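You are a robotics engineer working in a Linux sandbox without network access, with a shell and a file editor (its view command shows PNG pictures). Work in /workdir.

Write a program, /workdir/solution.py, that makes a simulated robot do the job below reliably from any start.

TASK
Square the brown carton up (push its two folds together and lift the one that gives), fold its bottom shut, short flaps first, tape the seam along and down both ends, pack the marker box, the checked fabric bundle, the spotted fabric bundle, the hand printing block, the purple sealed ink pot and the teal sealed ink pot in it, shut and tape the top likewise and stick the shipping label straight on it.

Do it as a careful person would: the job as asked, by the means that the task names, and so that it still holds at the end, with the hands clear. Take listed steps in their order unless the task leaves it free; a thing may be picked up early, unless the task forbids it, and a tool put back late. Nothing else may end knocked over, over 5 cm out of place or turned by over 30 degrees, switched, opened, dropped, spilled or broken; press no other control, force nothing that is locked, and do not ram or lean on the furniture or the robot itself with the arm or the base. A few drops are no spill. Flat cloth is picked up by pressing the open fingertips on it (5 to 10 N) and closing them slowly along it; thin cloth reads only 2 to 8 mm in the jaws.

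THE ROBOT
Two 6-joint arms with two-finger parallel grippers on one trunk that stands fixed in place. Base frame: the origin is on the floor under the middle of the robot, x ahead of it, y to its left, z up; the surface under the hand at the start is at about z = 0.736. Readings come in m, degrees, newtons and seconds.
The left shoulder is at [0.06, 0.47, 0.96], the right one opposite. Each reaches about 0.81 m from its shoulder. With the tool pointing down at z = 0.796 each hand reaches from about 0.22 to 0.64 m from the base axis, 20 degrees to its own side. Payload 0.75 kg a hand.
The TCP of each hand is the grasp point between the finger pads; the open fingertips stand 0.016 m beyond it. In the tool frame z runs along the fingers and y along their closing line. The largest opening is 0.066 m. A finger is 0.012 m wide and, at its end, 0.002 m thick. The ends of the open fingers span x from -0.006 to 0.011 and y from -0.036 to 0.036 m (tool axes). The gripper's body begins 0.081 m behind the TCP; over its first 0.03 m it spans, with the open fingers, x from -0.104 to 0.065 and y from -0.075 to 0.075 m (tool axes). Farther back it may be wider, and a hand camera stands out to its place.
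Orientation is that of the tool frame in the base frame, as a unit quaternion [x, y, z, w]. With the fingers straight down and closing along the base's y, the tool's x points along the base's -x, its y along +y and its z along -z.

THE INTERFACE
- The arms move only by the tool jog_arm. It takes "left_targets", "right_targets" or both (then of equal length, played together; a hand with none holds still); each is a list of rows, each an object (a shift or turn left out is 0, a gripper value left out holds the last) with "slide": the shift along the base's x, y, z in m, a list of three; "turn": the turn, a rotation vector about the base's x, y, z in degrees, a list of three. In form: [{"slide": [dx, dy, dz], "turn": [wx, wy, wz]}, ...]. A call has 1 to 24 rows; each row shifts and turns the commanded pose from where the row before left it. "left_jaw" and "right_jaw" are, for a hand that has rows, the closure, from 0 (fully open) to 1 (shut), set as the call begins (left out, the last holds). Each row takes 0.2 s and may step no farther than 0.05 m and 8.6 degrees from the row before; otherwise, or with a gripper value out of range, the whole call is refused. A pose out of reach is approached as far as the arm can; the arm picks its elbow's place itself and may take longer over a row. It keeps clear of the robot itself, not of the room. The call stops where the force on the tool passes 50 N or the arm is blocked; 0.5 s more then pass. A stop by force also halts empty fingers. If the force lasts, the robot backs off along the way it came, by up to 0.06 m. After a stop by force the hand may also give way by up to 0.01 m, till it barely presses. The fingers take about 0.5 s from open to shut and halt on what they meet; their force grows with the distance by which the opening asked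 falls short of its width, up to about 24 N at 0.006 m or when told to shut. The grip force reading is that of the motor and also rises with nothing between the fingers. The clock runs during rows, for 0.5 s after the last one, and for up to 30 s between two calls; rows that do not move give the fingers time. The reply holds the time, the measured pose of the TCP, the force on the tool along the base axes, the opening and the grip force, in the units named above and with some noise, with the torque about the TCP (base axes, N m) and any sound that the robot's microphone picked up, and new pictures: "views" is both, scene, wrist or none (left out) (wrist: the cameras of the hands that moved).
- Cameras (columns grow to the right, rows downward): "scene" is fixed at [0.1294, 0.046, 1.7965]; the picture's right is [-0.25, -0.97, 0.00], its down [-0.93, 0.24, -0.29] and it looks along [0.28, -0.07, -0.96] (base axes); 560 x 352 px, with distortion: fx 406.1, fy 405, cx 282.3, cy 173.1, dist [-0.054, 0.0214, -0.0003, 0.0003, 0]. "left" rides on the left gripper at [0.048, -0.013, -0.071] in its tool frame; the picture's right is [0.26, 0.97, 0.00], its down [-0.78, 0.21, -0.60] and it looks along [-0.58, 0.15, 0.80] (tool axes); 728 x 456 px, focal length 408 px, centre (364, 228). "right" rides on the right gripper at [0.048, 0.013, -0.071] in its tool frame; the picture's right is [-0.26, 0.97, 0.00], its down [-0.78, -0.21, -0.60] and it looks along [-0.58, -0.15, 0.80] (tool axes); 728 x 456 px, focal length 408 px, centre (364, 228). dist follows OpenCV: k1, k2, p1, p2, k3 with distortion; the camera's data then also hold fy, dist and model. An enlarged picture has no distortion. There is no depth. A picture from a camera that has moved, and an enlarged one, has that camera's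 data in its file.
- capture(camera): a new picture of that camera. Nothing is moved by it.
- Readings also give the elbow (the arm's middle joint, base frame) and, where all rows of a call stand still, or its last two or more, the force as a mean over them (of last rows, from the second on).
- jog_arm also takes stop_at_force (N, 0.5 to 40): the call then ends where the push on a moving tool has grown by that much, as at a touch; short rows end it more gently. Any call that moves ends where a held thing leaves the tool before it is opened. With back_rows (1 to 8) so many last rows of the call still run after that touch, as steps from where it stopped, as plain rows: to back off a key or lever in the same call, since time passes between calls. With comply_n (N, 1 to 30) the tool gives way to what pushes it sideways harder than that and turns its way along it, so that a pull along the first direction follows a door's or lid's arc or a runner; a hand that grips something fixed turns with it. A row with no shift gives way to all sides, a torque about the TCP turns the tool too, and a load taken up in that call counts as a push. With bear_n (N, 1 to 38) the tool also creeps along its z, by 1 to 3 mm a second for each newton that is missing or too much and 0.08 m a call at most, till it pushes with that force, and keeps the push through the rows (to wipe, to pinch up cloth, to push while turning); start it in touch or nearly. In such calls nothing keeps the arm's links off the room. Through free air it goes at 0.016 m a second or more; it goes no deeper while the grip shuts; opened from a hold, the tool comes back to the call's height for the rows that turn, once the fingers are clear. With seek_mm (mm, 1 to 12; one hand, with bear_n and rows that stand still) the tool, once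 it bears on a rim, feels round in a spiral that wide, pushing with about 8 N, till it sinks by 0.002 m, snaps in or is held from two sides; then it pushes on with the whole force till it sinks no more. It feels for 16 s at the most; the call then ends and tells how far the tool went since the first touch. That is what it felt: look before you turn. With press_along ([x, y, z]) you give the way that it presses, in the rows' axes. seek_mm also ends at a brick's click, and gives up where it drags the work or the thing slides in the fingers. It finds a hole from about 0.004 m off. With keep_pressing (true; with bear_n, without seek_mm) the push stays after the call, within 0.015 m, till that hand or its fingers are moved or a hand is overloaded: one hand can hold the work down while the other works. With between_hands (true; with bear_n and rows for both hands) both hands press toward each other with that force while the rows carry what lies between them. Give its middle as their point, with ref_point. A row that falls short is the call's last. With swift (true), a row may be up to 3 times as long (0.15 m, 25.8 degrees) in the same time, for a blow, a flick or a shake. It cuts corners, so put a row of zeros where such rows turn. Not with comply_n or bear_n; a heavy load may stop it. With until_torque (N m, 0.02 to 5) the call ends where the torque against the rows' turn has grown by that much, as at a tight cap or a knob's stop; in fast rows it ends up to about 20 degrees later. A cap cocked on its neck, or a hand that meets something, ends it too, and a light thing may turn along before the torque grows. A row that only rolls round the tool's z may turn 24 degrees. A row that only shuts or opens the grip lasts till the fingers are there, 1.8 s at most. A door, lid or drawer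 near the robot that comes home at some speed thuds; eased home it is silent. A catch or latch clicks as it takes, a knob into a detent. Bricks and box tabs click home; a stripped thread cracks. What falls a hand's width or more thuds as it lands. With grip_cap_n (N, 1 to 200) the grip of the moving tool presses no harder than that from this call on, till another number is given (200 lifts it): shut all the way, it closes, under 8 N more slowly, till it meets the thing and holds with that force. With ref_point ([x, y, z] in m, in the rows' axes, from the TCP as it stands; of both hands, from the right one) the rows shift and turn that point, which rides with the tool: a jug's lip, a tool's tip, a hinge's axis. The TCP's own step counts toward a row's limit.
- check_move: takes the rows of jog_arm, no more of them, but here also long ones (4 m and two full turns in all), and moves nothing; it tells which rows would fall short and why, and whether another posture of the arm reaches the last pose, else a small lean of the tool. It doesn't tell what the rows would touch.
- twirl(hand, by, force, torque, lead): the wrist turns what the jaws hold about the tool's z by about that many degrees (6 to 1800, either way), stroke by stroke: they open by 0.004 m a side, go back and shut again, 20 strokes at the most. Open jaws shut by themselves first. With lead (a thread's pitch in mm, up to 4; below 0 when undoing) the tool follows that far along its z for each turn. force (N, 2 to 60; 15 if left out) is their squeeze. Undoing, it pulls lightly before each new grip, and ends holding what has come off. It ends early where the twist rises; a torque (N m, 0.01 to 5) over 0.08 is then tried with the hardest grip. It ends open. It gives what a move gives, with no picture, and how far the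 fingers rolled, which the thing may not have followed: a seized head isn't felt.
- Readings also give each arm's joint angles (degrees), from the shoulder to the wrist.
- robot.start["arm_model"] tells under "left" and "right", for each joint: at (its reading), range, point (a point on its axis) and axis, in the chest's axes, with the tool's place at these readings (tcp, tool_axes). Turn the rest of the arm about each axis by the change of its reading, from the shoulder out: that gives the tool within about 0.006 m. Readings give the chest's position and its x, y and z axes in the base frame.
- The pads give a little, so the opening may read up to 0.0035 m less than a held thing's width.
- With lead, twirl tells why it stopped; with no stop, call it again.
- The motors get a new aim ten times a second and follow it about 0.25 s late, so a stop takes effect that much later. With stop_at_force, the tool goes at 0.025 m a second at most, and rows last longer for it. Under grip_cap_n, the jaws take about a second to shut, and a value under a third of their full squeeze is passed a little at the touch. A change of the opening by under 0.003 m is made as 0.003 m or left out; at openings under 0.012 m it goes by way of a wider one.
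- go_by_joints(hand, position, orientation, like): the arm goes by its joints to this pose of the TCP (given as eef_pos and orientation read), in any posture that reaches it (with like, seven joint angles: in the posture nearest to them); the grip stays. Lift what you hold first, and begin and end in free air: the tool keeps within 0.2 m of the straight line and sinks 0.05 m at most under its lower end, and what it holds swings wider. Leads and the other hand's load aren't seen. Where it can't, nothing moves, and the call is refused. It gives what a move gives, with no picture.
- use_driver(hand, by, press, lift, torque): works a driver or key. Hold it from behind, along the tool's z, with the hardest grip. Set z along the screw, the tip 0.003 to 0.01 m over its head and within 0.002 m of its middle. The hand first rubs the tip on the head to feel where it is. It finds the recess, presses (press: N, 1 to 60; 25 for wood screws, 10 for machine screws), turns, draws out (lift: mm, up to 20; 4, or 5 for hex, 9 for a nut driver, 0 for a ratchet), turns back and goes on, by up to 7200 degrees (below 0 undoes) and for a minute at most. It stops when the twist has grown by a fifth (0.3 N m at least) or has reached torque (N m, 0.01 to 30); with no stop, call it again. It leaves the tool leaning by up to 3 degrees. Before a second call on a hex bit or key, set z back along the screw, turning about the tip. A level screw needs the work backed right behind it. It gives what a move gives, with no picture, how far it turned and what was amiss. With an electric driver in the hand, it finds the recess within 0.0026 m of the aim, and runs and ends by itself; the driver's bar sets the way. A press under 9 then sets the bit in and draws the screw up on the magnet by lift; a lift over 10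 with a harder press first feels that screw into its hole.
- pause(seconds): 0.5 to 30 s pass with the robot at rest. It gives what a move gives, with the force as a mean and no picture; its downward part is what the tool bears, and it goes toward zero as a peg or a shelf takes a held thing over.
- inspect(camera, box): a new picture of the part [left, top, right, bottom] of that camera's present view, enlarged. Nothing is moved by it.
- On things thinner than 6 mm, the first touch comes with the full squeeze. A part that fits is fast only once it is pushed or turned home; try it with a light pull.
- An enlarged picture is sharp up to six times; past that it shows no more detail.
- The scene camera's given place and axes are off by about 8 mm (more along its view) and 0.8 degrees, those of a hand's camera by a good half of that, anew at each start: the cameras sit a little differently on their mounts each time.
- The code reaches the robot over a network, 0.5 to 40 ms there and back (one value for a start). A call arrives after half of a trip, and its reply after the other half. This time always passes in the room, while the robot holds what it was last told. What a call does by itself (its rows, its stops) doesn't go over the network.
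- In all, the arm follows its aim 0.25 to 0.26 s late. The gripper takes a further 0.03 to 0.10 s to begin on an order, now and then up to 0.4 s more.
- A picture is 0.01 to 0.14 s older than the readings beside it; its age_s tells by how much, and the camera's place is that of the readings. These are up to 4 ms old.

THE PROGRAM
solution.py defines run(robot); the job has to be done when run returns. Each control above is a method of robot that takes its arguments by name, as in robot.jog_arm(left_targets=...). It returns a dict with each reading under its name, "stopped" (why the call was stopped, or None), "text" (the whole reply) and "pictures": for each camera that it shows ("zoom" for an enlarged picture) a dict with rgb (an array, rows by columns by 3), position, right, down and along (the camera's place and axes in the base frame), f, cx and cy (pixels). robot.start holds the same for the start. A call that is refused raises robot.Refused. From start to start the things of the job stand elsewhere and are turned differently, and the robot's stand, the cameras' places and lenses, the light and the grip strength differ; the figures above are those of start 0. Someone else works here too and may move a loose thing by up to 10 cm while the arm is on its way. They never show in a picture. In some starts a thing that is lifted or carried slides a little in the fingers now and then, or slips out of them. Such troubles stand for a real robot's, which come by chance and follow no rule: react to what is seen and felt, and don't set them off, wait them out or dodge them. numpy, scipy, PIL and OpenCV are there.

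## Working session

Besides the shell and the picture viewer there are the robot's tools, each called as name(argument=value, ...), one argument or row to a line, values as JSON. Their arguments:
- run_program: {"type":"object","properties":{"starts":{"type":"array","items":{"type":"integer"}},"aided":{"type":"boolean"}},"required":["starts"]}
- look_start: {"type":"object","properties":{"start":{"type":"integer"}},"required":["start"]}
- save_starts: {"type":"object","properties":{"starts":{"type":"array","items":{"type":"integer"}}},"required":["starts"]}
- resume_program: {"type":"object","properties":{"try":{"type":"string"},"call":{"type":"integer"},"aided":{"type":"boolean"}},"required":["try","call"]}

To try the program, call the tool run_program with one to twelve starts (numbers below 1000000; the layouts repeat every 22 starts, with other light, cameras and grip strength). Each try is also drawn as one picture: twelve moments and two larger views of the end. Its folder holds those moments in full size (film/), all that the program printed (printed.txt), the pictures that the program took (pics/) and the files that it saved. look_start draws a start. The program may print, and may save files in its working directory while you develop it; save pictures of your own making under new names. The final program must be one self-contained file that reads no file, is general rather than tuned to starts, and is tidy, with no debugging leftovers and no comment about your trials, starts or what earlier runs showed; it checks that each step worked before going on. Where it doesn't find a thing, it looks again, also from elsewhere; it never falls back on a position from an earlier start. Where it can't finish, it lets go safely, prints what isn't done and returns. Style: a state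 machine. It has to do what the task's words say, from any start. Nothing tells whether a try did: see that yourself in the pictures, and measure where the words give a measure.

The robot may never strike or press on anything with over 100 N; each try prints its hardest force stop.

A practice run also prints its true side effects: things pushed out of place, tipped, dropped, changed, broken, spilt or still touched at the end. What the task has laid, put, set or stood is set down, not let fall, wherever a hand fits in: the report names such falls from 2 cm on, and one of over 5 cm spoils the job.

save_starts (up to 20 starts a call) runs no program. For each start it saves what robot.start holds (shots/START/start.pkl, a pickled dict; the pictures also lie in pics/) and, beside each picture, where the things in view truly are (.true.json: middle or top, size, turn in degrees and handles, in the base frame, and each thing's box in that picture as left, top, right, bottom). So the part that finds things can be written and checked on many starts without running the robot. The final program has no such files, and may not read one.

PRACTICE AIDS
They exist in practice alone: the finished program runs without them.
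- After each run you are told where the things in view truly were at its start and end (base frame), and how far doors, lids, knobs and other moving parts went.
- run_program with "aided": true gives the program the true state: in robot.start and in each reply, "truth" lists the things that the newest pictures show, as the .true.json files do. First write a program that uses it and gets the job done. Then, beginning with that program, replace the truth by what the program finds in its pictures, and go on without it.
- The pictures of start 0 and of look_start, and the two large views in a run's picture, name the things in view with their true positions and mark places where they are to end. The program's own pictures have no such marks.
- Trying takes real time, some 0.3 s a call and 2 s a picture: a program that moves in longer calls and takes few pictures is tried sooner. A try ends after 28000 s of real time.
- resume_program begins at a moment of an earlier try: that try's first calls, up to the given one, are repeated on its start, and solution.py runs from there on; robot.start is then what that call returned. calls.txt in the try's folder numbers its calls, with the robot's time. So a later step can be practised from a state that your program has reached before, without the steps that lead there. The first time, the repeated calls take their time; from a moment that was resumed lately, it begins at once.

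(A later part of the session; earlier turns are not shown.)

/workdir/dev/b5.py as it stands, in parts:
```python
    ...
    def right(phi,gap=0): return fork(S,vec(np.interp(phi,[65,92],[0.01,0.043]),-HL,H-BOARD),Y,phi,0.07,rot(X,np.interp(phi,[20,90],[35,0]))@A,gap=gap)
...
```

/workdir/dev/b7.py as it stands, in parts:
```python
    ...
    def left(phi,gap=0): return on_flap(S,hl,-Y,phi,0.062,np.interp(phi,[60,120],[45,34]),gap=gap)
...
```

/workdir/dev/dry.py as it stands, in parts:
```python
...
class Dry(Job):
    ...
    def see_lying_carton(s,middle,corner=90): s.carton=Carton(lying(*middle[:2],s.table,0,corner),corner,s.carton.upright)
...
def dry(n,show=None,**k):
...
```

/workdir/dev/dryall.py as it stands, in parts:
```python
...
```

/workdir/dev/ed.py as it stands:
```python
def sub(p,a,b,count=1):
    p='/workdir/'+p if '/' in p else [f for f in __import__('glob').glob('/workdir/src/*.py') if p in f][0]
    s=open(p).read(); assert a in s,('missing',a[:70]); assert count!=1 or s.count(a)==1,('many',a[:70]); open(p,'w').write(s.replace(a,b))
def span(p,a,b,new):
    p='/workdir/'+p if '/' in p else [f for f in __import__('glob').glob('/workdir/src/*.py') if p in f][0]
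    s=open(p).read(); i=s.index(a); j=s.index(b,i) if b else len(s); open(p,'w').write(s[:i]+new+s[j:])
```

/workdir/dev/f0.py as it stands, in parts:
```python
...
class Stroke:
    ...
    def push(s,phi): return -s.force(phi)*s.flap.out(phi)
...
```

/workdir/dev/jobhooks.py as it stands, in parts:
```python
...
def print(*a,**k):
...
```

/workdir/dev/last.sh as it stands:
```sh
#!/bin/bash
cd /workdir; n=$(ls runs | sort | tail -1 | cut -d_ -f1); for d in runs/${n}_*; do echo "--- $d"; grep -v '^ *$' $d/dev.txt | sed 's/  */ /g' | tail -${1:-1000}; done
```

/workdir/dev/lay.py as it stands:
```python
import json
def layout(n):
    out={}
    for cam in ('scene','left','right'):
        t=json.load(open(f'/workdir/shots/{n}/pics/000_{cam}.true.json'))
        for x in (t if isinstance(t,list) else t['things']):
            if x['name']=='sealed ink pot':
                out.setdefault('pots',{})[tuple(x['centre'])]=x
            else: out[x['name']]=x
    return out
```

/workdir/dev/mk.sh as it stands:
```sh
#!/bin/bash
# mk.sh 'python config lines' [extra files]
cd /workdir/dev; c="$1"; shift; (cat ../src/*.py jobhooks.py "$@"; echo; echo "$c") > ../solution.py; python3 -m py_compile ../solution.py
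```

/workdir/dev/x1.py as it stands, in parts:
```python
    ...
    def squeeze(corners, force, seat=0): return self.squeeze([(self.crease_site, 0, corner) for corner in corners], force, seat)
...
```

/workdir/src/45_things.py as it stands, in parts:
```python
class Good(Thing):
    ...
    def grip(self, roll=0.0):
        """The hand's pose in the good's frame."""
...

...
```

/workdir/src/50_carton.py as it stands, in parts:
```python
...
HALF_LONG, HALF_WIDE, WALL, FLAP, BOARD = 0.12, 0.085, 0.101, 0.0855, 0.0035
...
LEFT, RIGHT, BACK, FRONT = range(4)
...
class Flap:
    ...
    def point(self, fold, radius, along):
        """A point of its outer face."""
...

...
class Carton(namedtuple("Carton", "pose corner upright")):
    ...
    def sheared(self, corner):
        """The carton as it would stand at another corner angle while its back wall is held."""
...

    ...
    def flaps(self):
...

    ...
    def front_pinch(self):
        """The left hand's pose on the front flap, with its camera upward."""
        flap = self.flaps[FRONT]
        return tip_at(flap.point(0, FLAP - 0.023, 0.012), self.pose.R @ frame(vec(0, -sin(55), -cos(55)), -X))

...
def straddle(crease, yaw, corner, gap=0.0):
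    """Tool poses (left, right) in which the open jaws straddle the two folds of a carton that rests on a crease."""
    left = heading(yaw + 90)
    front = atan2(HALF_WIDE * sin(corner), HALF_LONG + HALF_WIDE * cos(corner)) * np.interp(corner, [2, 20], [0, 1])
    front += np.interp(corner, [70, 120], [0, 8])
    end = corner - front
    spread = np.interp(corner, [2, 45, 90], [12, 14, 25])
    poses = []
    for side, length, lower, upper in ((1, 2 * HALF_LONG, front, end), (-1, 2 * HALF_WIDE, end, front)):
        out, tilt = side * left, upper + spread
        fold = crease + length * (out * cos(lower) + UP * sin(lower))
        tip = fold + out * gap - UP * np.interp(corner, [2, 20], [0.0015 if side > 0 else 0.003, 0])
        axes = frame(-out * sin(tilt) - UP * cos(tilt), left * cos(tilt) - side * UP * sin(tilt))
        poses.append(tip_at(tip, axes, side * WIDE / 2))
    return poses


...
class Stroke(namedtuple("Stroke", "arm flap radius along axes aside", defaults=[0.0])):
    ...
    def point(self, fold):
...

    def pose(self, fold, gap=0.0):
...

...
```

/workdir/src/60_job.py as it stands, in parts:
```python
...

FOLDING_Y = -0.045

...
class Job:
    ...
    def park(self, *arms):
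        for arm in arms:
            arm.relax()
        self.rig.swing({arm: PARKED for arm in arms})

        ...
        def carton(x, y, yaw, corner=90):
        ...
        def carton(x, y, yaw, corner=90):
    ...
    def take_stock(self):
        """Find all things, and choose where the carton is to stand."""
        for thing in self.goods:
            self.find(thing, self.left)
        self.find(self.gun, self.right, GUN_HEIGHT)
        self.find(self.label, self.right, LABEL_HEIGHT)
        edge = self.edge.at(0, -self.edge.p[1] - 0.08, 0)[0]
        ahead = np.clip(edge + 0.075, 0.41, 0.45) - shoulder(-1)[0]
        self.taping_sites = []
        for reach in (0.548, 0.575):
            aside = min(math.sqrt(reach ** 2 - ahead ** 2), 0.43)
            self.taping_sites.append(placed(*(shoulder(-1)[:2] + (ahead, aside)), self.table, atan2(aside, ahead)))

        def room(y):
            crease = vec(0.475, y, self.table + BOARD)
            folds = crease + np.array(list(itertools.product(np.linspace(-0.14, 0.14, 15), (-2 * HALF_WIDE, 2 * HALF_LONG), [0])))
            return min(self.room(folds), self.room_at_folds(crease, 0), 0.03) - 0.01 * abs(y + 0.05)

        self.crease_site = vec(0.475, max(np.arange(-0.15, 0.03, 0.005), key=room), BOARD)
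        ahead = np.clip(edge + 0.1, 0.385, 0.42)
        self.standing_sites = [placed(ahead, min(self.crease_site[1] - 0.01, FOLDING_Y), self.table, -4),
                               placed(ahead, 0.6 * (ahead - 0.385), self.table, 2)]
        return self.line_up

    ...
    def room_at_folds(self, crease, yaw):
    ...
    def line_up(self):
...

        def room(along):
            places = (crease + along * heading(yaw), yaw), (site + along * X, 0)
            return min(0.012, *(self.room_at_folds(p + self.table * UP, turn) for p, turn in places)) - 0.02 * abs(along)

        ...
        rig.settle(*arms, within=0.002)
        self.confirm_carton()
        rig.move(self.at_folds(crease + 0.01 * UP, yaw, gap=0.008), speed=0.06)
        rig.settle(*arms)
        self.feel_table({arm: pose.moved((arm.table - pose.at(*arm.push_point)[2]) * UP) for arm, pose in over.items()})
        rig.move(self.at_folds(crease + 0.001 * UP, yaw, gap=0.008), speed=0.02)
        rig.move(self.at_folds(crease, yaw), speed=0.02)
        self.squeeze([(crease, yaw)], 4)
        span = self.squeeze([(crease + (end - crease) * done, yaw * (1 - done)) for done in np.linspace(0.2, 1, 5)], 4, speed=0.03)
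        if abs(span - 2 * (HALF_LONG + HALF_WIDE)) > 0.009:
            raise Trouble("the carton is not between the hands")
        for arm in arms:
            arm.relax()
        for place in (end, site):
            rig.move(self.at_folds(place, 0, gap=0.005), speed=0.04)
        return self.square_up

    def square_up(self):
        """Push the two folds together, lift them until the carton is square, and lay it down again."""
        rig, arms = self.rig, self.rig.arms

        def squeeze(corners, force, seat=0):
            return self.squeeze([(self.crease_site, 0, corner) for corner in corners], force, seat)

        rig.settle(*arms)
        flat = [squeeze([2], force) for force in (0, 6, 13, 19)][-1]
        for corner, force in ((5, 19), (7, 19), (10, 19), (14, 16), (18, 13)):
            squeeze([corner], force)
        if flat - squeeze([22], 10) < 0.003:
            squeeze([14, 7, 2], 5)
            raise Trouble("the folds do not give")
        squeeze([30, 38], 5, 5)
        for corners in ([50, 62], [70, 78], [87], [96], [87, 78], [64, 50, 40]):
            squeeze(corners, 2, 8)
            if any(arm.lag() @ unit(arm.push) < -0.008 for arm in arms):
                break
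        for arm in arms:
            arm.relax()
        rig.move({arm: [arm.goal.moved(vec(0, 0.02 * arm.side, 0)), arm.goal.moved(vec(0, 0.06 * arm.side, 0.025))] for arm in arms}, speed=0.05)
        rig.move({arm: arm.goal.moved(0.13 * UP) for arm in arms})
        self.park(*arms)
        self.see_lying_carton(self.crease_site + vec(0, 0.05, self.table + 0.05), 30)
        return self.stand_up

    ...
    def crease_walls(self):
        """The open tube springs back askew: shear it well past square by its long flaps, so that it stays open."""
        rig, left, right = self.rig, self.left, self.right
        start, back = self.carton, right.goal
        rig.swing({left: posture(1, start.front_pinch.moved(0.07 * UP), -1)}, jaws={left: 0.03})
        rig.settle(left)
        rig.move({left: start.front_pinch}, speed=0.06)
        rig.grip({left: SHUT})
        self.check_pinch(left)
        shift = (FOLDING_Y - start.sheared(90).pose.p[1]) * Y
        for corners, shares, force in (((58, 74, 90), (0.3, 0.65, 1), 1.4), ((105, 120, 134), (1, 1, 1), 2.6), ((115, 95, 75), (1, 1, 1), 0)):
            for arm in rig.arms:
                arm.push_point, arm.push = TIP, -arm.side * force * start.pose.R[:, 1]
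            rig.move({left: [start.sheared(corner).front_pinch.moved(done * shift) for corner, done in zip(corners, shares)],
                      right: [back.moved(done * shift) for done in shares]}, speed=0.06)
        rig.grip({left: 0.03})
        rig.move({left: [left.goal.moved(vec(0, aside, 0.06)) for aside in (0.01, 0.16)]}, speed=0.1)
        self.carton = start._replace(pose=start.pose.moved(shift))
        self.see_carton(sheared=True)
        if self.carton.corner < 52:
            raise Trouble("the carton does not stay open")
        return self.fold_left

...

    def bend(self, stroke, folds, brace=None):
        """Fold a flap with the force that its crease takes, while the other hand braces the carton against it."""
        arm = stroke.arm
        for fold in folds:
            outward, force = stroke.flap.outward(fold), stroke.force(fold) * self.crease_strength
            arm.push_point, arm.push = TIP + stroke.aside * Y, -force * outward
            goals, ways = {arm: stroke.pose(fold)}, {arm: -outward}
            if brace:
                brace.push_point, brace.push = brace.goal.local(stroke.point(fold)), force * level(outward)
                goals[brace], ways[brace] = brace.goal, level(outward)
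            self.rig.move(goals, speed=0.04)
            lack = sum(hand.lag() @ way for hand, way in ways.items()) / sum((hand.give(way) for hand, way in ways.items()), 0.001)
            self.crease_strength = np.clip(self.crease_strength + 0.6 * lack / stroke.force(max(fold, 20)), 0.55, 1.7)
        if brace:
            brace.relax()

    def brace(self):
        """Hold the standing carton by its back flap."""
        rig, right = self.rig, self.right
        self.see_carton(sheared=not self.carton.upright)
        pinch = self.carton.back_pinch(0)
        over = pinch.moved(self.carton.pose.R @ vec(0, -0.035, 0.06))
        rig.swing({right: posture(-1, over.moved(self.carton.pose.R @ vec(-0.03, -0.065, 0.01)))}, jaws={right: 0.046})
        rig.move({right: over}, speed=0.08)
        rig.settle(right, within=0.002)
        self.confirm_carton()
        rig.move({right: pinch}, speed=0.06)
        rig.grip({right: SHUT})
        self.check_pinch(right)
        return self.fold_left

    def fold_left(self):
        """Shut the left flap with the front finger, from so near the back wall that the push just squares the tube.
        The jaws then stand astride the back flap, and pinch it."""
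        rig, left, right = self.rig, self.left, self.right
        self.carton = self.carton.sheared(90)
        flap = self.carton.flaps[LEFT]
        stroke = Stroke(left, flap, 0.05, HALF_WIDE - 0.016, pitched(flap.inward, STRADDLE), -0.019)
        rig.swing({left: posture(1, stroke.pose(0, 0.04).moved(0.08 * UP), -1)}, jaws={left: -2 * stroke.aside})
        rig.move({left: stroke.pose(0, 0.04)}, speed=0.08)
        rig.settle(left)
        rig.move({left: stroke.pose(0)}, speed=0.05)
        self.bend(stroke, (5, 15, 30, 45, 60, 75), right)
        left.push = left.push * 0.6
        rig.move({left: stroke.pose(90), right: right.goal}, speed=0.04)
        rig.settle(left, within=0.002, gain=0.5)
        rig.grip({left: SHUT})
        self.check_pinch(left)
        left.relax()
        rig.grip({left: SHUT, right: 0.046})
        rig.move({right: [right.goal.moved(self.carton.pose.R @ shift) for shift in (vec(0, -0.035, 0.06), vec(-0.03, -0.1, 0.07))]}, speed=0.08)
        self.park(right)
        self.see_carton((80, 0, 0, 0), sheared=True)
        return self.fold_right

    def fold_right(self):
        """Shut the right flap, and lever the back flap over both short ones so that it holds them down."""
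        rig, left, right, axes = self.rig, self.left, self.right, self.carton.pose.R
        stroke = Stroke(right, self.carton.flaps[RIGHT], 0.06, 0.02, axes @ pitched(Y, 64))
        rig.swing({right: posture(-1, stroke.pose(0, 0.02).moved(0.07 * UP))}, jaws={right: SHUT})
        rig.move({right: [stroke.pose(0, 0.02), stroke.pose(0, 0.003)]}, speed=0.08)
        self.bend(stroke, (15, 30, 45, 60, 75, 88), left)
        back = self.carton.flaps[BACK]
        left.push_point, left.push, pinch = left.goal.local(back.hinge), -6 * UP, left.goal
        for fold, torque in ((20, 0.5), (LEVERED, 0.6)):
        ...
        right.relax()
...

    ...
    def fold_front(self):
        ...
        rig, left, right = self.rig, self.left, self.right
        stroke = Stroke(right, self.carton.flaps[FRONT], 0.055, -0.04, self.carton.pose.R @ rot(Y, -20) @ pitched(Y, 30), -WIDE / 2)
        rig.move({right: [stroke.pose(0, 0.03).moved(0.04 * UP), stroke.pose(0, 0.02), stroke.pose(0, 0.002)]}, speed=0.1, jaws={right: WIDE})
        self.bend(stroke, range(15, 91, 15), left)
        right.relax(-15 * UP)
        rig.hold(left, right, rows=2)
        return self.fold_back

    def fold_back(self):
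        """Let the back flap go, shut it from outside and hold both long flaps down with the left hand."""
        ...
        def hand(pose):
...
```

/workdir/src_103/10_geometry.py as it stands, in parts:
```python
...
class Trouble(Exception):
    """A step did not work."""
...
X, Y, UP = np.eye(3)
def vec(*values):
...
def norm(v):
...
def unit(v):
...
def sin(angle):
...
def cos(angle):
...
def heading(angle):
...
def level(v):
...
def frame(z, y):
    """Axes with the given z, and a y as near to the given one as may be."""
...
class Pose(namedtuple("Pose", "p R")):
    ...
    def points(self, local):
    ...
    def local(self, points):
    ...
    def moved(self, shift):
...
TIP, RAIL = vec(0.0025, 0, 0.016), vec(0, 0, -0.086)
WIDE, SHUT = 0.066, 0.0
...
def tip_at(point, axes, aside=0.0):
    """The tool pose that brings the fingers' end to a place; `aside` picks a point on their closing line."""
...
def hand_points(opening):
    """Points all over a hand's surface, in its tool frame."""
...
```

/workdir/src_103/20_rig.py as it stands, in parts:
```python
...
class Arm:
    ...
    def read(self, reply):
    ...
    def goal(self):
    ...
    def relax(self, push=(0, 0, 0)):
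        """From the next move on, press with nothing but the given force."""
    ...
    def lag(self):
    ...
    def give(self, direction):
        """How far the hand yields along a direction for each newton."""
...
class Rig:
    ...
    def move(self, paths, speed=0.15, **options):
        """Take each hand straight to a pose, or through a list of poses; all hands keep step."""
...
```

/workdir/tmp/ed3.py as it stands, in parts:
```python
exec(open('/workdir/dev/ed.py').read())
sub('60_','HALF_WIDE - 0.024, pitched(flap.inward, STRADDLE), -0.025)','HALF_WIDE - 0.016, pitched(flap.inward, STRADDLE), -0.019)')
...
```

```bash
cd /workdir && cp -r src src_106 && cat > tmp/e.py <<'E'
exec(open('/workdir/dev/ed.py').read())
span('60_','        flat = [squeeze([2], force) for force in (0, 6, 13, 19)][-1]','        squeeze([30, 38], 5, 5)','''        flat = [squeeze([2], force) for force in (0, 5, 9)][-1]
        squeeze([6, 12, 18], 9)
        if not any(flat - squeeze([18], force) > 0.002 + 0.00005 * force for force in (14, 18, 22, 26, 30, 34)):
            squeeze([18], 9)
            squeeze([12, 6, 2], 5)
            raise Trouble("the folds do not give")
        squeeze([18], 12)
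        squeeze([22], 10)
''')
sub('50_','np.interp(corner, [2, 20], [0.0015 if side > 0 else 0.003, 0])','np.interp(corner, [18, 30], [0.0015 if side > 0 else 0.003, 0])')
sub('50_','tip_at(flap.point(0, FLAP - 0.023, 0.012), self.pose.R @ frame(vec(0, -sin(55), -cos(55)), -X))','tip_at(flap.point(0, FLAP - 0.023, 0.025), self.pose.R @ frame(vec(0, -sin(48), -cos(48)), -X))')
span('60_','        shift = (FOLDING_Y - start.sheared(90)','        rig.grip({left: 0.03})','''
        def shift(corner):
            y = start.sheared(90).pose.p[1]
            return (np.interp(corner, [min(start.corner, 80), 90, 140], [y, FOLDING_Y, FOLDING_Y + 0.025]) - y) * Y

        for corners, force in (((58, 74, 90), 1.4), ((105, 120, 130, 140), 2.6), ((120, 105, 88), 0)):
            for arm in rig.arms:
                arm.push_point, arm.push = TIP, -arm.side * force * start.pose.R[:, 1]
            rig.move({left: [start.sheared(corner).front_pinch.moved(shift(corner)) for corner in corners],
                      right: [back.moved(shift(corner)) for corner in corners]}, speed=0.06)
''')
sub('60_','start._replace(pose=start.pose.moved(shift))','start._replace(pose=start.pose.moved(shift(90)))')
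span('60_','    def bend(self, stroke','    def brace(self)','''    def bend(self, stroke, folds, brace=None):
        """Fold a flap with the force that its crease takes, while the other hand braces the carton against it."""
        arm, bearing_down = stroke.arm, brace and brace.push[2] * UP
        for fold in folds:
            outward, force = stroke.flap.outward(fold), stroke.force(fold) * self.crease_strength
            arm.push_point, arm.push = TIP + stroke.aside * Y, -force * outward
            goals, ways = {arm: stroke.pose(fold)}, {arm: -outward}
            if brace:
                brace.push_point, brace.push = brace.goal.local(stroke.point(fold)), force * level(outward)
                goals[brace], ways[brace] = brace.goal, level(outward)
            self.rig.move(goals, speed=0.04)
            if any(norm(hand.goal.p - hand.pose.p) > 0.018 for hand in goals):
                raise Trouble("the flap does not give")
            lack = sum(hand.lag() @ way for hand, way in ways.items()) / sum((hand.give(way) for hand, way in ways.items()), 0.001)
            self.crease_strength = np.clip(self.crease_strength + 0.6 * lack / stroke.force(max(fold, 20)), 0.55, 1.7)

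''')
sub('60_','arm, bearing_down = stroke.arm, brace and brace.push[2] * UP','arm = stroke.arm')
sub('60_','''        self.bend(stroke, (5, 15, 30, 45, 60, 75), right)
''','''        self.bend(stroke, (5, 15, 30, 45, 60, 75), right)
        right.relax()
''')
sub('60_','''        self.bend(stroke, (15, 30, 45, 60, 75, 88), left)
''','''        self.bend(stroke, (15, 30, 45, 60, 75, 88), left)
        left.relax()
''')
sub('60_','self.carton.flaps[FRONT], 0.055, -0.04,','self.carton.flaps[FRONT], 0.055, 0.045,')
sub('60_','''        self.bend(stroke, range(15, 91, 15), left)
        right.relax(-15 * UP)
''','''        self.bend(stroke, range(15, 91, 15), left)
        left.relax()
        right.relax(-4 * UP)
        rig.move({left: left.goal, right: stroke._replace(along=-0.04).pose(90, 0.003)}, speed=0.06)
        right.relax(-15 * UP)
''')
E
python3 tmp/e.py; dev/mk.sh "RESUME=('106_start11','square_up'); STOP='take_gun'"; cat src/40_sight.py
```

```text
# ------------------------------------------------------------------- sight
# A thing is a list of convex pieces and a set of colours. It is found by moving its outline about until that
# covers as much of its colours, and as little of the table, as it can.

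TABLE = 0.736


def brick(low, high):
    return np.array(list(itertools.product(*zip(low, high))), float)


def drum(x, y, radius, low, high):
    return np.array([vec(x, y, z) + radius * heading(a) for a in range(0, 360, 15) for z in (low, high)])


def outline(view, pieces):
    mask = np.zeros(view.rgb.shape[:2], np.uint8)
    for piece in pieces:
        corners = np.int32(np.clip(view.project(piece), -4000, 4000) * 16)
        cv2.fillConvexPoly(mask, cv2.convexHull(corners), 1, shift=4)
    return mask


def fit(views, colours, shape, guess, steps, stiffness=0.0, doubt=0.0):
    """The numbers, near a guess, for which `shape` gives the pieces that fit the views best; `stiffness` is the
    cost of a step from the guess, and `doubt` that of each pixel covered."""
    evidence = [view.evidence(colours) - doubt for view in views]
    guess, steps = vec(*guess), vec(*steps)

    def misfit(change):
        pieces = shape(*(guess + change * steps))
        covered = sum(float(np.vdot(e, outline(view, pieces))) for view, e in zip(views, evidence))
        return stiffness * change @ change - covered

    change = np.zeros(len(guess))
    for size in (1, -0.6, 0.25):
        simplex = np.vstack([change, change + size * np.eye(len(guess))])
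        change = optimize.minimize(misfit, change, method="Nelder-Mead",
                                   options={"initial_simplex": simplex, "xatol": 0.02, "fatol": 5}).x
    return guess + change * steps


def share(view, colours, region):
    """How much of a region of a view shows these colours."""
    return float(view.painted(*colours)[region > 0].sum() / max(np.count_nonzero(region), 1))


def blobs(view, colours, height, size, count=8):
    """The places at a height where patches of these colours and of about this size show, the clearest first."""
    cell = size / 12
    grid = np.stack(np.meshgrid(np.arange(0.1, 0.95, cell), np.arange(-0.85, 0.85, cell), [height]), -1)[:, :, 0]
    columns, rows = np.float32(view.project(grid)).transpose(2, 0, 1)
    plan = cv2.remap(np.float32(view.painted(*colours)), columns, rows, cv2.INTER_LINEAR)
    patch = cv2.GaussianBlur(plan, (0, 0), 3.5) - cv2.GaussianBlur(plan, (0, 0), 8)
    peaks = (patch == cv2.dilate(patch, np.ones((9, 9)))) & (patch > 0.08)
    return grid[peaks][np.argsort(-patch[peaks])[:count]]


def table_tint(views):
    """How the table's top looks to a camera: it is the least red of the large things there."""
    grid = np.array([(x, y, TABLE) for x in np.arange(0.36, 0.8, 0.01) for y in np.arange(-0.65, 0.5, 0.01)])
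    samples = []
    for view in views:
        pixels = view.project(grid)
        columns, rows = np.int32(pixels[view.shows(pixels)]).T
        samples.append(view.shades[rows, columns])
    samples = np.vstack(samples)
    samples = samples[samples[:, 2] > np.percentile(samples[:, 2], 75) - 0.6]
    tint = np.median(samples[samples[:, 0] < np.percentile(samples[:, 0], 35)], axis=0)
    for _ in range(5):
        tint = np.median(samples[np.linalg.norm(samples[:, :2] - tint[:2], axis=1) < 0.06], axis=0)
    return tint


def table_edge(view, height):
    """The near edge of the table, as a pose on it whose x points across the table."""
    grid = np.stack(np.meshgrid(np.arange(0.1, 0.55, 0.003), np.arange(-0.55, 0.55, 0.01), [0]), -1)[:, :, 0]
    top, options = np.float32(view.painted("table") * np.exp(2 * view.shades[..., 2])), []
    for yaw in np.arange(-20, 20, 0.5):
        columns, rows = np.float32(view.project(placed(0, 0, height, yaw).points(grid))).transpose(2, 0, 1)
        profile = cv2.remap(top, columns, rows, cv2.INTER_LINEAR).mean(0)
        rise = np.convolve(profile, [1, 1, 1, 1, 0, -1, -1, -1, -1], "valid")
        options.append((rise.max(), grid[0, rise.argmax() + 4, 0], yaw))
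    _, distance, yaw = max(options)
    return Pose(distance * heading(yaw) + height * UP, rot(UP, yaw))


class Thing:
    """A loose thing. Its pieces are given about its foot, with x along it; `pose` is where it was last seen."""

    def __init__(self, name, colours, pieces, patch, period, patch_at=(0, 0)):
        self.name, self.colours, self.pieces = name, colours, pieces
        self.patch, self.patch_at, self.period = patch, vec(*patch_at, 0), period
        self.low, self.high = np.vstack(pieces).min(0), np.vstack(pieces).max(0)
        self.middle, self.pose = (self.low + self.high) / 2, None

    def at(self, pose):
        return [pose.points(piece) for piece in self.pieces]

    def likeness(self, view, pose):
        """Near 1 where the outline is full of the thing's colours, and neither they nor paper lie round it."""
        inside = outline(view, self.at(pose))
        wide = [np.vstack([piece + 0.018 * heading(a) for a in range(0, 360, 60)]) for piece in self.at(pose)]
        own = share(view, self.colours, inside)
        return min(2 * own, 0.8 + 0.2 * own) - 1.5 * share(view, (*self.colours, "white"), outline(view, wide) > inside)

    def refine(self, views, pose):
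        x, y, yaw = fit(views, self.colours, lambda x, y, yaw: self.at(placed(x, y, pose.p[2], yaw)),
                        (*pose.p[:2], pose.yaw), (0.008, 0.008, 10))
        return placed(x, y, pose.p[2], wrap(yaw, self.period))

    def search(self, view, height, near=None):
        """The pose, with its origin at a height, where the view shows the thing, or None."""
        options = []
        for spot in blobs(view, self.colours, height + self.high[2], self.patch):
            if near is None or norm(level(spot - near)) < 0.3:
                turns = [placed(*spot[:2], height, yaw) for yaw in range(0, self.period, 15)]
                turns = [pose.moved(-pose.R @ self.patch_at) for pose in turns]
                pose = max(turns, key=lambda pose: share(view, self.colours, outline(view, self.at(pose))))
                options.append(self.refine([view], pose))
        best = max(options, key=lambda pose: self.likeness(view, pose), default=None)
        return best if best and self.likeness(view, best) > 0.4 else None
```

resume_program(
  try="106_start11",
  call=74,
  aided=true,
)

```text
start 11: the program ran to its end; ended at 105 s after 12 calls; force stops 0; side effects: none; picture: runs/108_start11/film.png
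truly, at the start (base frame, m): brown carton middle [0.414, 0.019, 0.733], turned -104.0 degrees; marker box middle [0.624, 0.175, 0.742], turned -88.0 degrees; brown carton inside top [0.371, 0.029, 0.82], turned -104.0 degrees; checked fabric bundle middle [0.386, 0.355, 0.748], turned -107.0 degrees; spotted fabric bundle middle [0.548, 0.316, 0.748], turned -99.0 degrees; hand printing block middle [0.506, 0.201, 0.753], turned -91.0 degrees; sealed ink pot middle [0.353, 0.21, 0.752], turned -74.0 degrees; sealed ink pot middle [0.435, 0.206, 0.752], turned -84.0 degrees; shipping label middle [0.339, -0.547, 0.807], turned -104.0 degrees; brown carton back bottom flap middle [0.282, -0.123, 0.743], turned to 0.0 degrees (shut 90.0, open 0.0); brown carton back wall middle [0.373, -0.146, 0.743], turned to 178.0 degrees (shut 90.0, open 0.0); brown carton front bottom flap middle [0.323, 0.041, 0.733], turned to 0.0 degrees (shut 90.0, open 0.0); brown carton back top flap middle [0.464, -0.169, 0.743], turned to 0.0 degrees (shut 90.0, open 0.0); brown carton left bottom flap middle [0.336, 0.075, 0.74], turned to 0.0 degrees (shut 90.0, open 0.0); brown carton left wall middle [0.423, 0.053, 0.74], turned to 2.0 degrees (shut 90.0, open 0.0); brown carton front top flap middle [0.505, -0.004, 0.733], turned to 0.0 degrees (shut 90.0, open 0.0)
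truly, at the end (base frame, m): marker box middle [0.624, 0.175, 0.742], turned -88.0 degrees; brown carton inside top [0.431, -0.008, 0.845], turned -92.0 degrees; checked fabric bundle middle [0.386, 0.355, 0.748], turned -107.0 degrees; spotted fabric bundle middle [0.548, 0.316, 0.748], turned -99.0 degrees; hand printing block middle [0.506, 0.201, 0.753], turned -91.0 degrees; sealed ink pot middle [0.353, 0.21, 0.752], turned -74.0 degrees; sealed ink pot middle [0.435, 0.206, 0.752], turned -84.0 degrees; shipping label middle [0.339, -0.547, 0.807], turned -104.0 degrees; brown carton left wall middle [0.477, 0.026, 0.765], turned to 2.0 degrees (shut 90.0, open 0.0); brown carton back wall middle [0.471, -0.179, 0.768], turned to 178.0 degrees (shut 90.0, open 0.0); brown carton left top flap middle [0.567, 0.023, 0.765], turned to 0.0 degrees (shut 90.0, open 0.0); brown carton left bottom flap middle [0.387, 0.028, 0.764], turned to 0.0 degrees (shut 90.0, open 0.0); red tape gun middle [0.517, -0.37, 0.761], turned -15.0 degrees; brown carton back top flap middle [0.565, -0.182, 0.768], turned to 0.0 degrees (shut 90.0, open 0.0); brown carton front top flap middle [0.57, -0.012, 0.758], turned to 0.0 degrees (shut 90.0, open 0.0); brown carton back bottom flap middle [0.377, -0.177, 0.768], turned to 0.0 degrees (shut 90.0, open 0.0)
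truly, parts that move: brown carton back bottom flap turns from 90 (shut) to 0 (open) degrees: 0 at the start, 0 to 0 on the way, 0 at the end; brown carton back wall turns from 90 (shut) to 0 (open) degrees: 178 at the start, 178 to 178 on the way, 178 at the end; brown carton front bottom flap turns from 90 (shut) to 0 (open) degrees: 0 at the start, 0 to 0 on the way, 0 at the end; brown carton back top flap turns from 90 (shut) to 0 (open) degrees: 0 at the start, 0 to 0 on the way, 0 at the end; brown carton left bottom flap turns from 90 (shut) to 0 (open) degrees: 0 at the start, 0 to 0 on the way, 0 at the end; brown carton left wall turns from 90 (shut) to 0 (open) degrees: 2 at the start, 2 to 2 on the way, 2 at the end; brown carton front top flap turns from 90 (shut) to 0 (open) degrees: 0 at the start, 0 to 0 on the way, 0 at the end; brown carton left top flap turns from 90 (shut) to 0 (open) degrees: 0 at the start, 0 to 0 on the way, 0 at the end
```

```bash
cd /workdir && dev/last.sh 22; python3 tmp/b.py 108_11 | tail -10
```

```text
--- runs/108_start11
== 74 square_up t=95 k=1.10
85 STOPPED stopped in row 1 (left hand): the arm was blocked (hand on something outside); the commanded pose is
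square_up: stopped in row 1 (left hand): the arm was blocked (hand on something outside); the commanded pose is now the measured one
end 86
76 |l 0 246 3 e 0 1 1 p 0 0 F -8 7 3 |r -1 -174 6 e -1 1 0 p 0 0 F 13 4 -6 420.2
77 |l 0 245 1 e 0 0 -1 p 0 0 F 3 -1 3 |r -1 -174 6 e -1 1 0 p 0 0 F 13 5 -6 418.8
78 |l -1 243 1 e -1 3 -1 p 0 0 F -11 10 4 |r -2 -170 7 e -2 0 0 p 0 0 F -9 -4 3 413.0
79 |l 0 241 1 e 0 1 -1 p -5 0 F -13 15 4 |r -2 -169 7 e -2 0 1 p 5 0 F -11 -9 3 410.4
80 |l 0 241 1 e 0 1 -1 p -9 0 F -13 19 2 |r -2 -170 7 e -2 0 1 p 9 0 F -10 -13 3 410.2
81 |l 2 241 26 e 2 2 -4 p -9 0 F 16 -1 -9 |r -2 -169 33 e -2 -3 -1 p 9 0 F 13 -6 -7 409.9
82 |l 1 241 26 e 1 3 -4 p -14 0 F 13 6 -7 |r -2 -169 34 e -2 -2 0 p 14 0 F 5 -13 -6 409.8
83 |l 2 241 26 e 2 2 -4 p -18 0 F 16 8 -8 |r -2 -169 33 e -2 -2 -1 p 18 0 F 11 -16 -6 409.4
84 |l 1 241 26 e 1 3 -4 p -22 0 F 1 23 -8 |r -2 -168 33 e -2 -1 -1 p 22 0 F 6 -21 -6 409.4
85 |l 2 243 25 e 2 5 -5 p -26 0 F -2 3 0 |r -2 -168 34 e -2 -1 0 p 26 0 F -2 -1 0 410.8
```

```bash
cd /workdir && cat > tmp/e.py <<'E'
exec(open('/workdir/dev/ed.py').read())
span('60_','        def room(y):\n            crease = vec(0.475','        ahead = np.clip(edge + 0.1','''        near = max(edge + 0.055, 0.35)

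        def room(y):
            folds = np.array(list(itertools.product(np.arange(near - 0.14, LYING_X + 0.14, 0.02),
                                                    (y - 2 * HALF_WIDE, y + 2 * HALF_LONG), [self.table])))
            hands = [self.room_at_folds(vec(x, y, self.table + BOARD), 0) for x in np.linspace(near, LYING_X, 4)]
            return min(self.room(folds), *hands, 0.03) - 0.01 * abs(y + 0.05)

        self.crease_site = vec(near, max(np.arange(-0.15, 0.03, 0.005), key=room), BOARD)
''')
sub('60_','FOLDING_Y = -0.045','LYING_X, FOLDING_Y = 0.475, -0.045')
span('60_','        for corners in ([50, 62], [70, 78]','        for arm in arms:\n            arm.relax()\n        rig.move({arm: [arm.goal.moved(vec(0, 0.02','''        for corners in ([50, 62], [70, 78], [87], [96], [87, 78], [64, 50]):
            squeeze(corners, 2, 8)
            if any(arm.lag() @ unit(arm.push) < -0.008 for arm in arms):
                raise Trouble("the carton has slipped from between the hands")
        site = vec(LYING_X, *self.crease_site[1:])
        self.squeeze([(self.crease_site, 0, 44)], 2, 2)
        self.squeeze([(site, 0, 40)], 2, 2, speed=0.05)
''')
sub('60_','self.see_lying_carton(self.crease_site + vec(0, 0.05','self.see_lying_carton(site + vec(0, 0.05')
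E
python3 tmp/e.py; grep -n "== .* take_stock" runs/106_start11/dev.txt; dev/mk.sh "RESUME=('106_start11','take_stock'); STOP='take_gun'"; cat > tmp/d.py <<'E'
exec(open('/workdir/dev/dry.py').read())
for n in range(20):
    j=Dry(n); j.take_stock(); s=j.crease_site
    print(n,s[:2].round(3),[round(1000*j.room_at_folds(vec(x,s[1],j.table+BOARD),0)) for x in (s[0],0.41,0.475)],[round(1000*j.room(np.vstack([p.points(hand_points(WIDE)) for p in straddle(vec(x,s[1],j.table+BOARD),0,c)]))) for x,c in ((s[0],12),(s[0],30),(s[0],96),(0.475,40))],end=' | ')
E
python3 tmp/d.py
```

```text
3:== 42 take_stock t=66 k=1.10
0 [ 0.35  -0.065] [4, 4, 2] [8, 33, 96, 44] | 1 [ 0.35  -0.065] [10, 17, 6] [16, 39, 96, 43] | 2 [ 0.35  -0.065] [8, 12, 10] [14, 39, 96, 50] | 3 [ 0.35  -0.015] [20, 21, 25] [25, 45, 96, 59] | 4 [ 0.35 -0.05] [22, 29, 25] [26, 47, 96, 60] | 5 [ 0.35 -0.07] [4, 5, 4] [11, 37, 96, 44] | 6 [ 0.35  -0.085] [8, 12, 2] [14, 39, 96, 44] | 7 [ 0.35  -0.085] [4, 4, 3] [10, 35, 96, 44] | 8 [ 0.35  -0.005] [4, 3, 4] [7, 32, 96, 44] | 9 [ 0.35 -0.05] [-2, 6, -2] [3, 30, 96, 37] | 10 [ 0.35 -0.09] [22, 4, 7] [26, 47, 96, 47] | 11 [ 0.35  -0.125] [9, 10, 14] [25, 41, 96, 50] | 12 [ 0.35  -0.045] [21, 4, 4] [26, 47, 96, 44] | 13 [ 0.416 -0.015] [36, 36, 34] [40, 58, 96, 63] | 14 [ 0.35 -0.04] [4, 4, 17] [10, 34, 96, 49] | 15 [ 0.35 -0.11] [10, 9, 4] [16, 39, 96, 46] | 16 [ 0.35  -0.065] [4, 4, 3] [9, 34, 96, 44] | 17 [ 0.35 -0.13] [12, 8, 5] [18, 42, 96, 45] | 18 [ 0.35 -0.11] [13, 10, 5] [18, 42, 96, 44] | 19 [ 0.35 -0.04] [3, 4, 4] [7, 32, 96, 44] | 
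```

```bash
cd /workdir && cat > tmp/e.py <<'E'
exec(open('/workdir/dev/ed.py').read())
span('60_','        def room(along):','        for arm in arms:\n            arm.push_point = TIP + arm.side * WIDE','''        def stations(along):
            start, end = crease + along * heading(yaw), site + along * X
            return [(start + (end - start) * done, yaw * (1 - done)) for done in np.linspace(0, 1, 6)]

        def room(along):
            return min(0.012, *(self.room_at_folds(p + self.table * UP, turn) for p, turn in stations(along))) - 0.02 * abs(along)

        way = stations(max(np.arange(-0.1, 0.041, 0.01), key=room))
        crease, end = way[0][0], way[-1][0]
''')
sub('60_','span = self.squeeze([(crease + (end - crease) * done, yaw * (1 - done)) for done in np.linspace(0.2, 1, 5)], 4, speed=0.03)','span = self.squeeze(way[1:], 4, speed=0.03)')
E
python3 tmp/e.py; dev/mk.sh "RESUME=('106_start11','take_stock'); STOP='take_gun'"; python3 dev/dryall.py
```

```text
13 stand_up       t=367 | R q2 18 q4 12 rng 7 jump 8
13 stow_good      t=481 | L q2 36 q4 83 rng 12 jump 4
done
```

resume_program(
  try="106_start11",
  call=42,
  aided=true,
)

```text
start 11: the program ran to its end; ended at 282 s after 146 calls; force stops 0; side effects: kit carton back bottom is still touched; kit carton front bottom is still touched; picture: runs/109_start11/film.png
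truly, at the start (base frame, m): brown carton middle [0.414, 0.019, 0.733], turned -104.0 degrees; marker box middle [0.624, 0.175, 0.742], turned -88.0 degrees; brown carton inside top [0.371, 0.029, 0.82], turned -104.0 degrees; checked fabric bundle middle [0.386, 0.355, 0.748], turned -107.0 degrees; spotted fabric bundle middle [0.548, 0.316, 0.748], turned -99.0 degrees; hand printing block middle [0.506, 0.201, 0.753], turned -91.0 degrees; sealed ink pot middle [0.353, 0.21, 0.752], turned -74.0 degrees; sealed ink pot middle [0.435, 0.206, 0.752], turned -84.0 degrees; shipping label middle [0.339, -0.547, 0.807], turned -104.0 degrees; brown carton back bottom flap middle [0.282, -0.123, 0.743], turned to 0.0 degrees (shut 90.0, open 0.0); brown carton back wall middle [0.373, -0.146, 0.743], turned to 178.0 degrees (shut 90.0, open 0.0); brown carton front bottom flap middle [0.323, 0.041, 0.733], turned to 0.0 degrees (shut 90.0, open 0.0); brown carton back top flap middle [0.464, -0.169, 0.743], turned to 0.0 degrees (shut 90.0, open 0.0); brown carton left bottom flap middle [0.336, 0.075, 0.74], turned to 0.0 degrees (shut 90.0, open 0.0); brown carton left wall middle [0.423, 0.053, 0.74], turned to 2.0 degrees (shut 90.0, open 0.0); brown carton front top flap middle [0.505, -0.004, 0.733], turned to 0.0 degrees (shut 90.0, open 0.0)
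truly, at the end (base frame, m): brown carton middle [0.359, -0.125, 0.868], turned -40.0 degrees; marker box middle [0.623, 0.177, 0.742], turned -89.0 degrees; brown carton inside top [0.415, -0.058, 0.913], turned -40.0 degrees; checked fabric bundle middle [0.386, 0.355, 0.748], turned -107.0 degrees; spotted fabric bundle middle [0.548, 0.316, 0.748], turned -99.0 degrees; hand printing block middle [0.506, 0.201, 0.753], turned -91.0 degrees; sealed ink pot middle [0.353, 0.21, 0.752], turned -74.0 degrees; sealed ink pot middle [0.435, 0.206, 0.752], turned -84.0 degrees; shipping label middle [0.339, -0.547, 0.807], turned -104.0 degrees; brown carton left bottom flap middle [0.355, -0.007, 0.915], turned to 90.0 degrees (shut 90.0, open 0.0); brown carton back bottom flap middle [0.442, -0.024, 0.919], turned to 90.2 degrees (shut 90.0, open 0.0); brown carton front bottom flap middle [0.387, -0.092, 0.919], turned to 90.3 degrees (shut 90.0, open 0.0); brown carton left wall middle [0.322, 0.021, 0.868], turned to 90.3 degrees (shut 90.0, open 0.0); brown carton back wall middle [0.47, 0.009, 0.868], turned to 89.7 degrees (shut 90.0, open 0.0); brown carton right bottom flap middle [0.474, -0.109, 0.915], turned to 90.0 degrees (shut 90.0, open 0.0); brown carton left top flap middle [0.321, 0.021, 0.778], turned to -1.2 degrees (shut 90.0, open 0.0)
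truly, parts that move: brown carton back bottom flap turns from 90 (shut) to 0 (open) degrees: 0 at the start, -11.9 to 90.2 on the way, 90.2 at the end; brown carton back wall turns from 90 (shut) to 0 (open) degrees: 178 at the start, 45 to 178 on the way, 89.7 at the end; brown carton front bottom flap turns from 90 (shut) to 0 (open) degrees: 0 at the start, -1.9 to 90.3 on the way, 90.3 at the end; brown carton back top flap turns from 90 (shut) to 0 (open) degrees: 0 at the start, -0.7 to 1.5 on the way, 1.5 at the end; brown carton left bottom flap turns from 90 (shut) to 0 (open) degrees: 0 at the start, 0 to 92.9 on the way, 90 at the end; brown carton left wall turns from 90 (shut) to 0 (open) degrees: 2 at the start, 2 to 135 on the way, 90.3 at the end; brown carton front top flap turns from 90 (shut) to 0 (open) degrees: 0 at the start, -2.3 to 1.4 on the way, 1.4 at the end; brown carton left top flap turns from 90 (shut) to 0 (open) degrees: 0 at the start, -1.2 to 0.2 on the way, -1.2 at the end
```

```bash
cd /workdir && dev/last.sh 24; python3 tmp/b.py 109_11 | tail -10
```

```text
--- runs/109_start11
== 42 take_stock t=66 k=1.10
== 58 line_up t=66 k=1.10
 card 0.96 table 0.014 59 seen [ 0.528 -0.09 ] -13 th 2/None err [0. 5. 1.] 0.9 t0 
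 cc [ 0.5 -0.2 0.1]
 table seen 0.7319 felt 0.7330 0.7334 edge 0.261 -5
== 73 square_up t=91 k=1.10
 card 0.96 table 0.020 96 seen [ 0.609 -0.072] 1 th 28/None err [0. 6. 2.] 1.2 t0 
== 96 stand_up t=122 k=1.10
 cc [ 0.2 0.4 -0.3]
 card 0.82 table 0.029 111 seen [ 0.423 -0.079] -4 th 42/42 err [2. 1. 0.] 1.2 t90 bb-3
== 111 crease_walls t=146 k=1.10
 card 0.73 table 0.047 122 seen [ 0.391 -0.042] -3 th 87/88 err [4. 3. 1.] 1.7 t89 bb-4
== 122 fold_left t=174 k=1.10
 card 0.88 table 0.047 142 seen [ 0.392 -0.042] -4 th 88/88 err [2. 5. 0.] 0.9 t90 lb82
== 142 fold_right t=201 k=1.06
== 153 carry_over t=222 k=0.99
 card 0.90 table 0.033 154 seen [ 0.394 -0.039] -5 th 90/90 err [1. 4. 0.] 1.1 t90 lb92 bb42 rb87
 card 0.84 table 0.031 163 seen [ 0.413 -0.05 ] 50 th 90/90 err [ 3. 5. -2.] 1.4 t90 lb92 bb45 rb87
== 163 fold_front t=242 k=0.99
== 172 fold_back t=253 k=0.87
 card 0.84 table 0.020 176 seen [ 0.416 -0.052] 51 th 90/90 err [1. 4. 1.] 0.8 t90 bb23
 card 0.73 table 0.020 188 seen [ 0.415 -0.05 ] 51 th 90/90 err [2. 8. 1.] 1.0 t90 
== 188 take_gun t=282 k=0.78
end 188
77 |l 0 242 2 e 0 2 0 p 0 0 F -8 8 4 |r -1 -170 7 e -1 0 1 p 0 0 F -7 -4 4 412.4
78 |l -1 241 2 e -1 1 0 p -5 0 F -5 11 4 |r -1 -169 7 e -1 1 1 p 5 0 F -7 -8 0 409.9
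79 |l -1 241 2 e -1 1 0 p -9 0 F -7 17 4 |r -1 -169 7 e -1 1 1 p 9 0 F -7 -13 3 409.6
80 |l 1 241 28 e 1 3 -2 p -9 0 F 11 0 -8 |r 2 -168 34 e 2 -1 0 p 9 0 F 8 -6 -8 409.6
81 |l 1 239 29 e 1 1 0 p -14 0 F 8 5 -8 |r 0 -165 35 e 0 1 1 p 14 0 F 9 -9 -7 404.8
82 |l 1 239 30 e 1 1 0 p -12 0 F 10 2 -6 |r 0 -165 36 e 0 1 2 p 12 0 F 8 -9 -5 404.6
83 |l 2 237 40 e 2 0 -1 p -10 0 F 9 1 -7 |r 1 -165 40 e 1 0 0 p 10 0 F 8 -6 -7 402.5
84 |l 2 231 68 e 2 0 -1 p -10 -1 F 10 2 -5 |r 1 -156 70 e 1 1 2 p 10 -2 F 8 -6 -4 386.8
85 |l 2 217 107 e 2 0 1 p -9 -3 F 10 1 -3 |r 1 -134 107 e 1 2 2 p 8 -5 F 9 -4 -1 351.1
86 |l 2 202 132 e 2 0 0 p -9 -4 F 4 5 7 |r 1 -118 126 e 1 1 1 p 8 -6 F 3 -4 7 320.6
```

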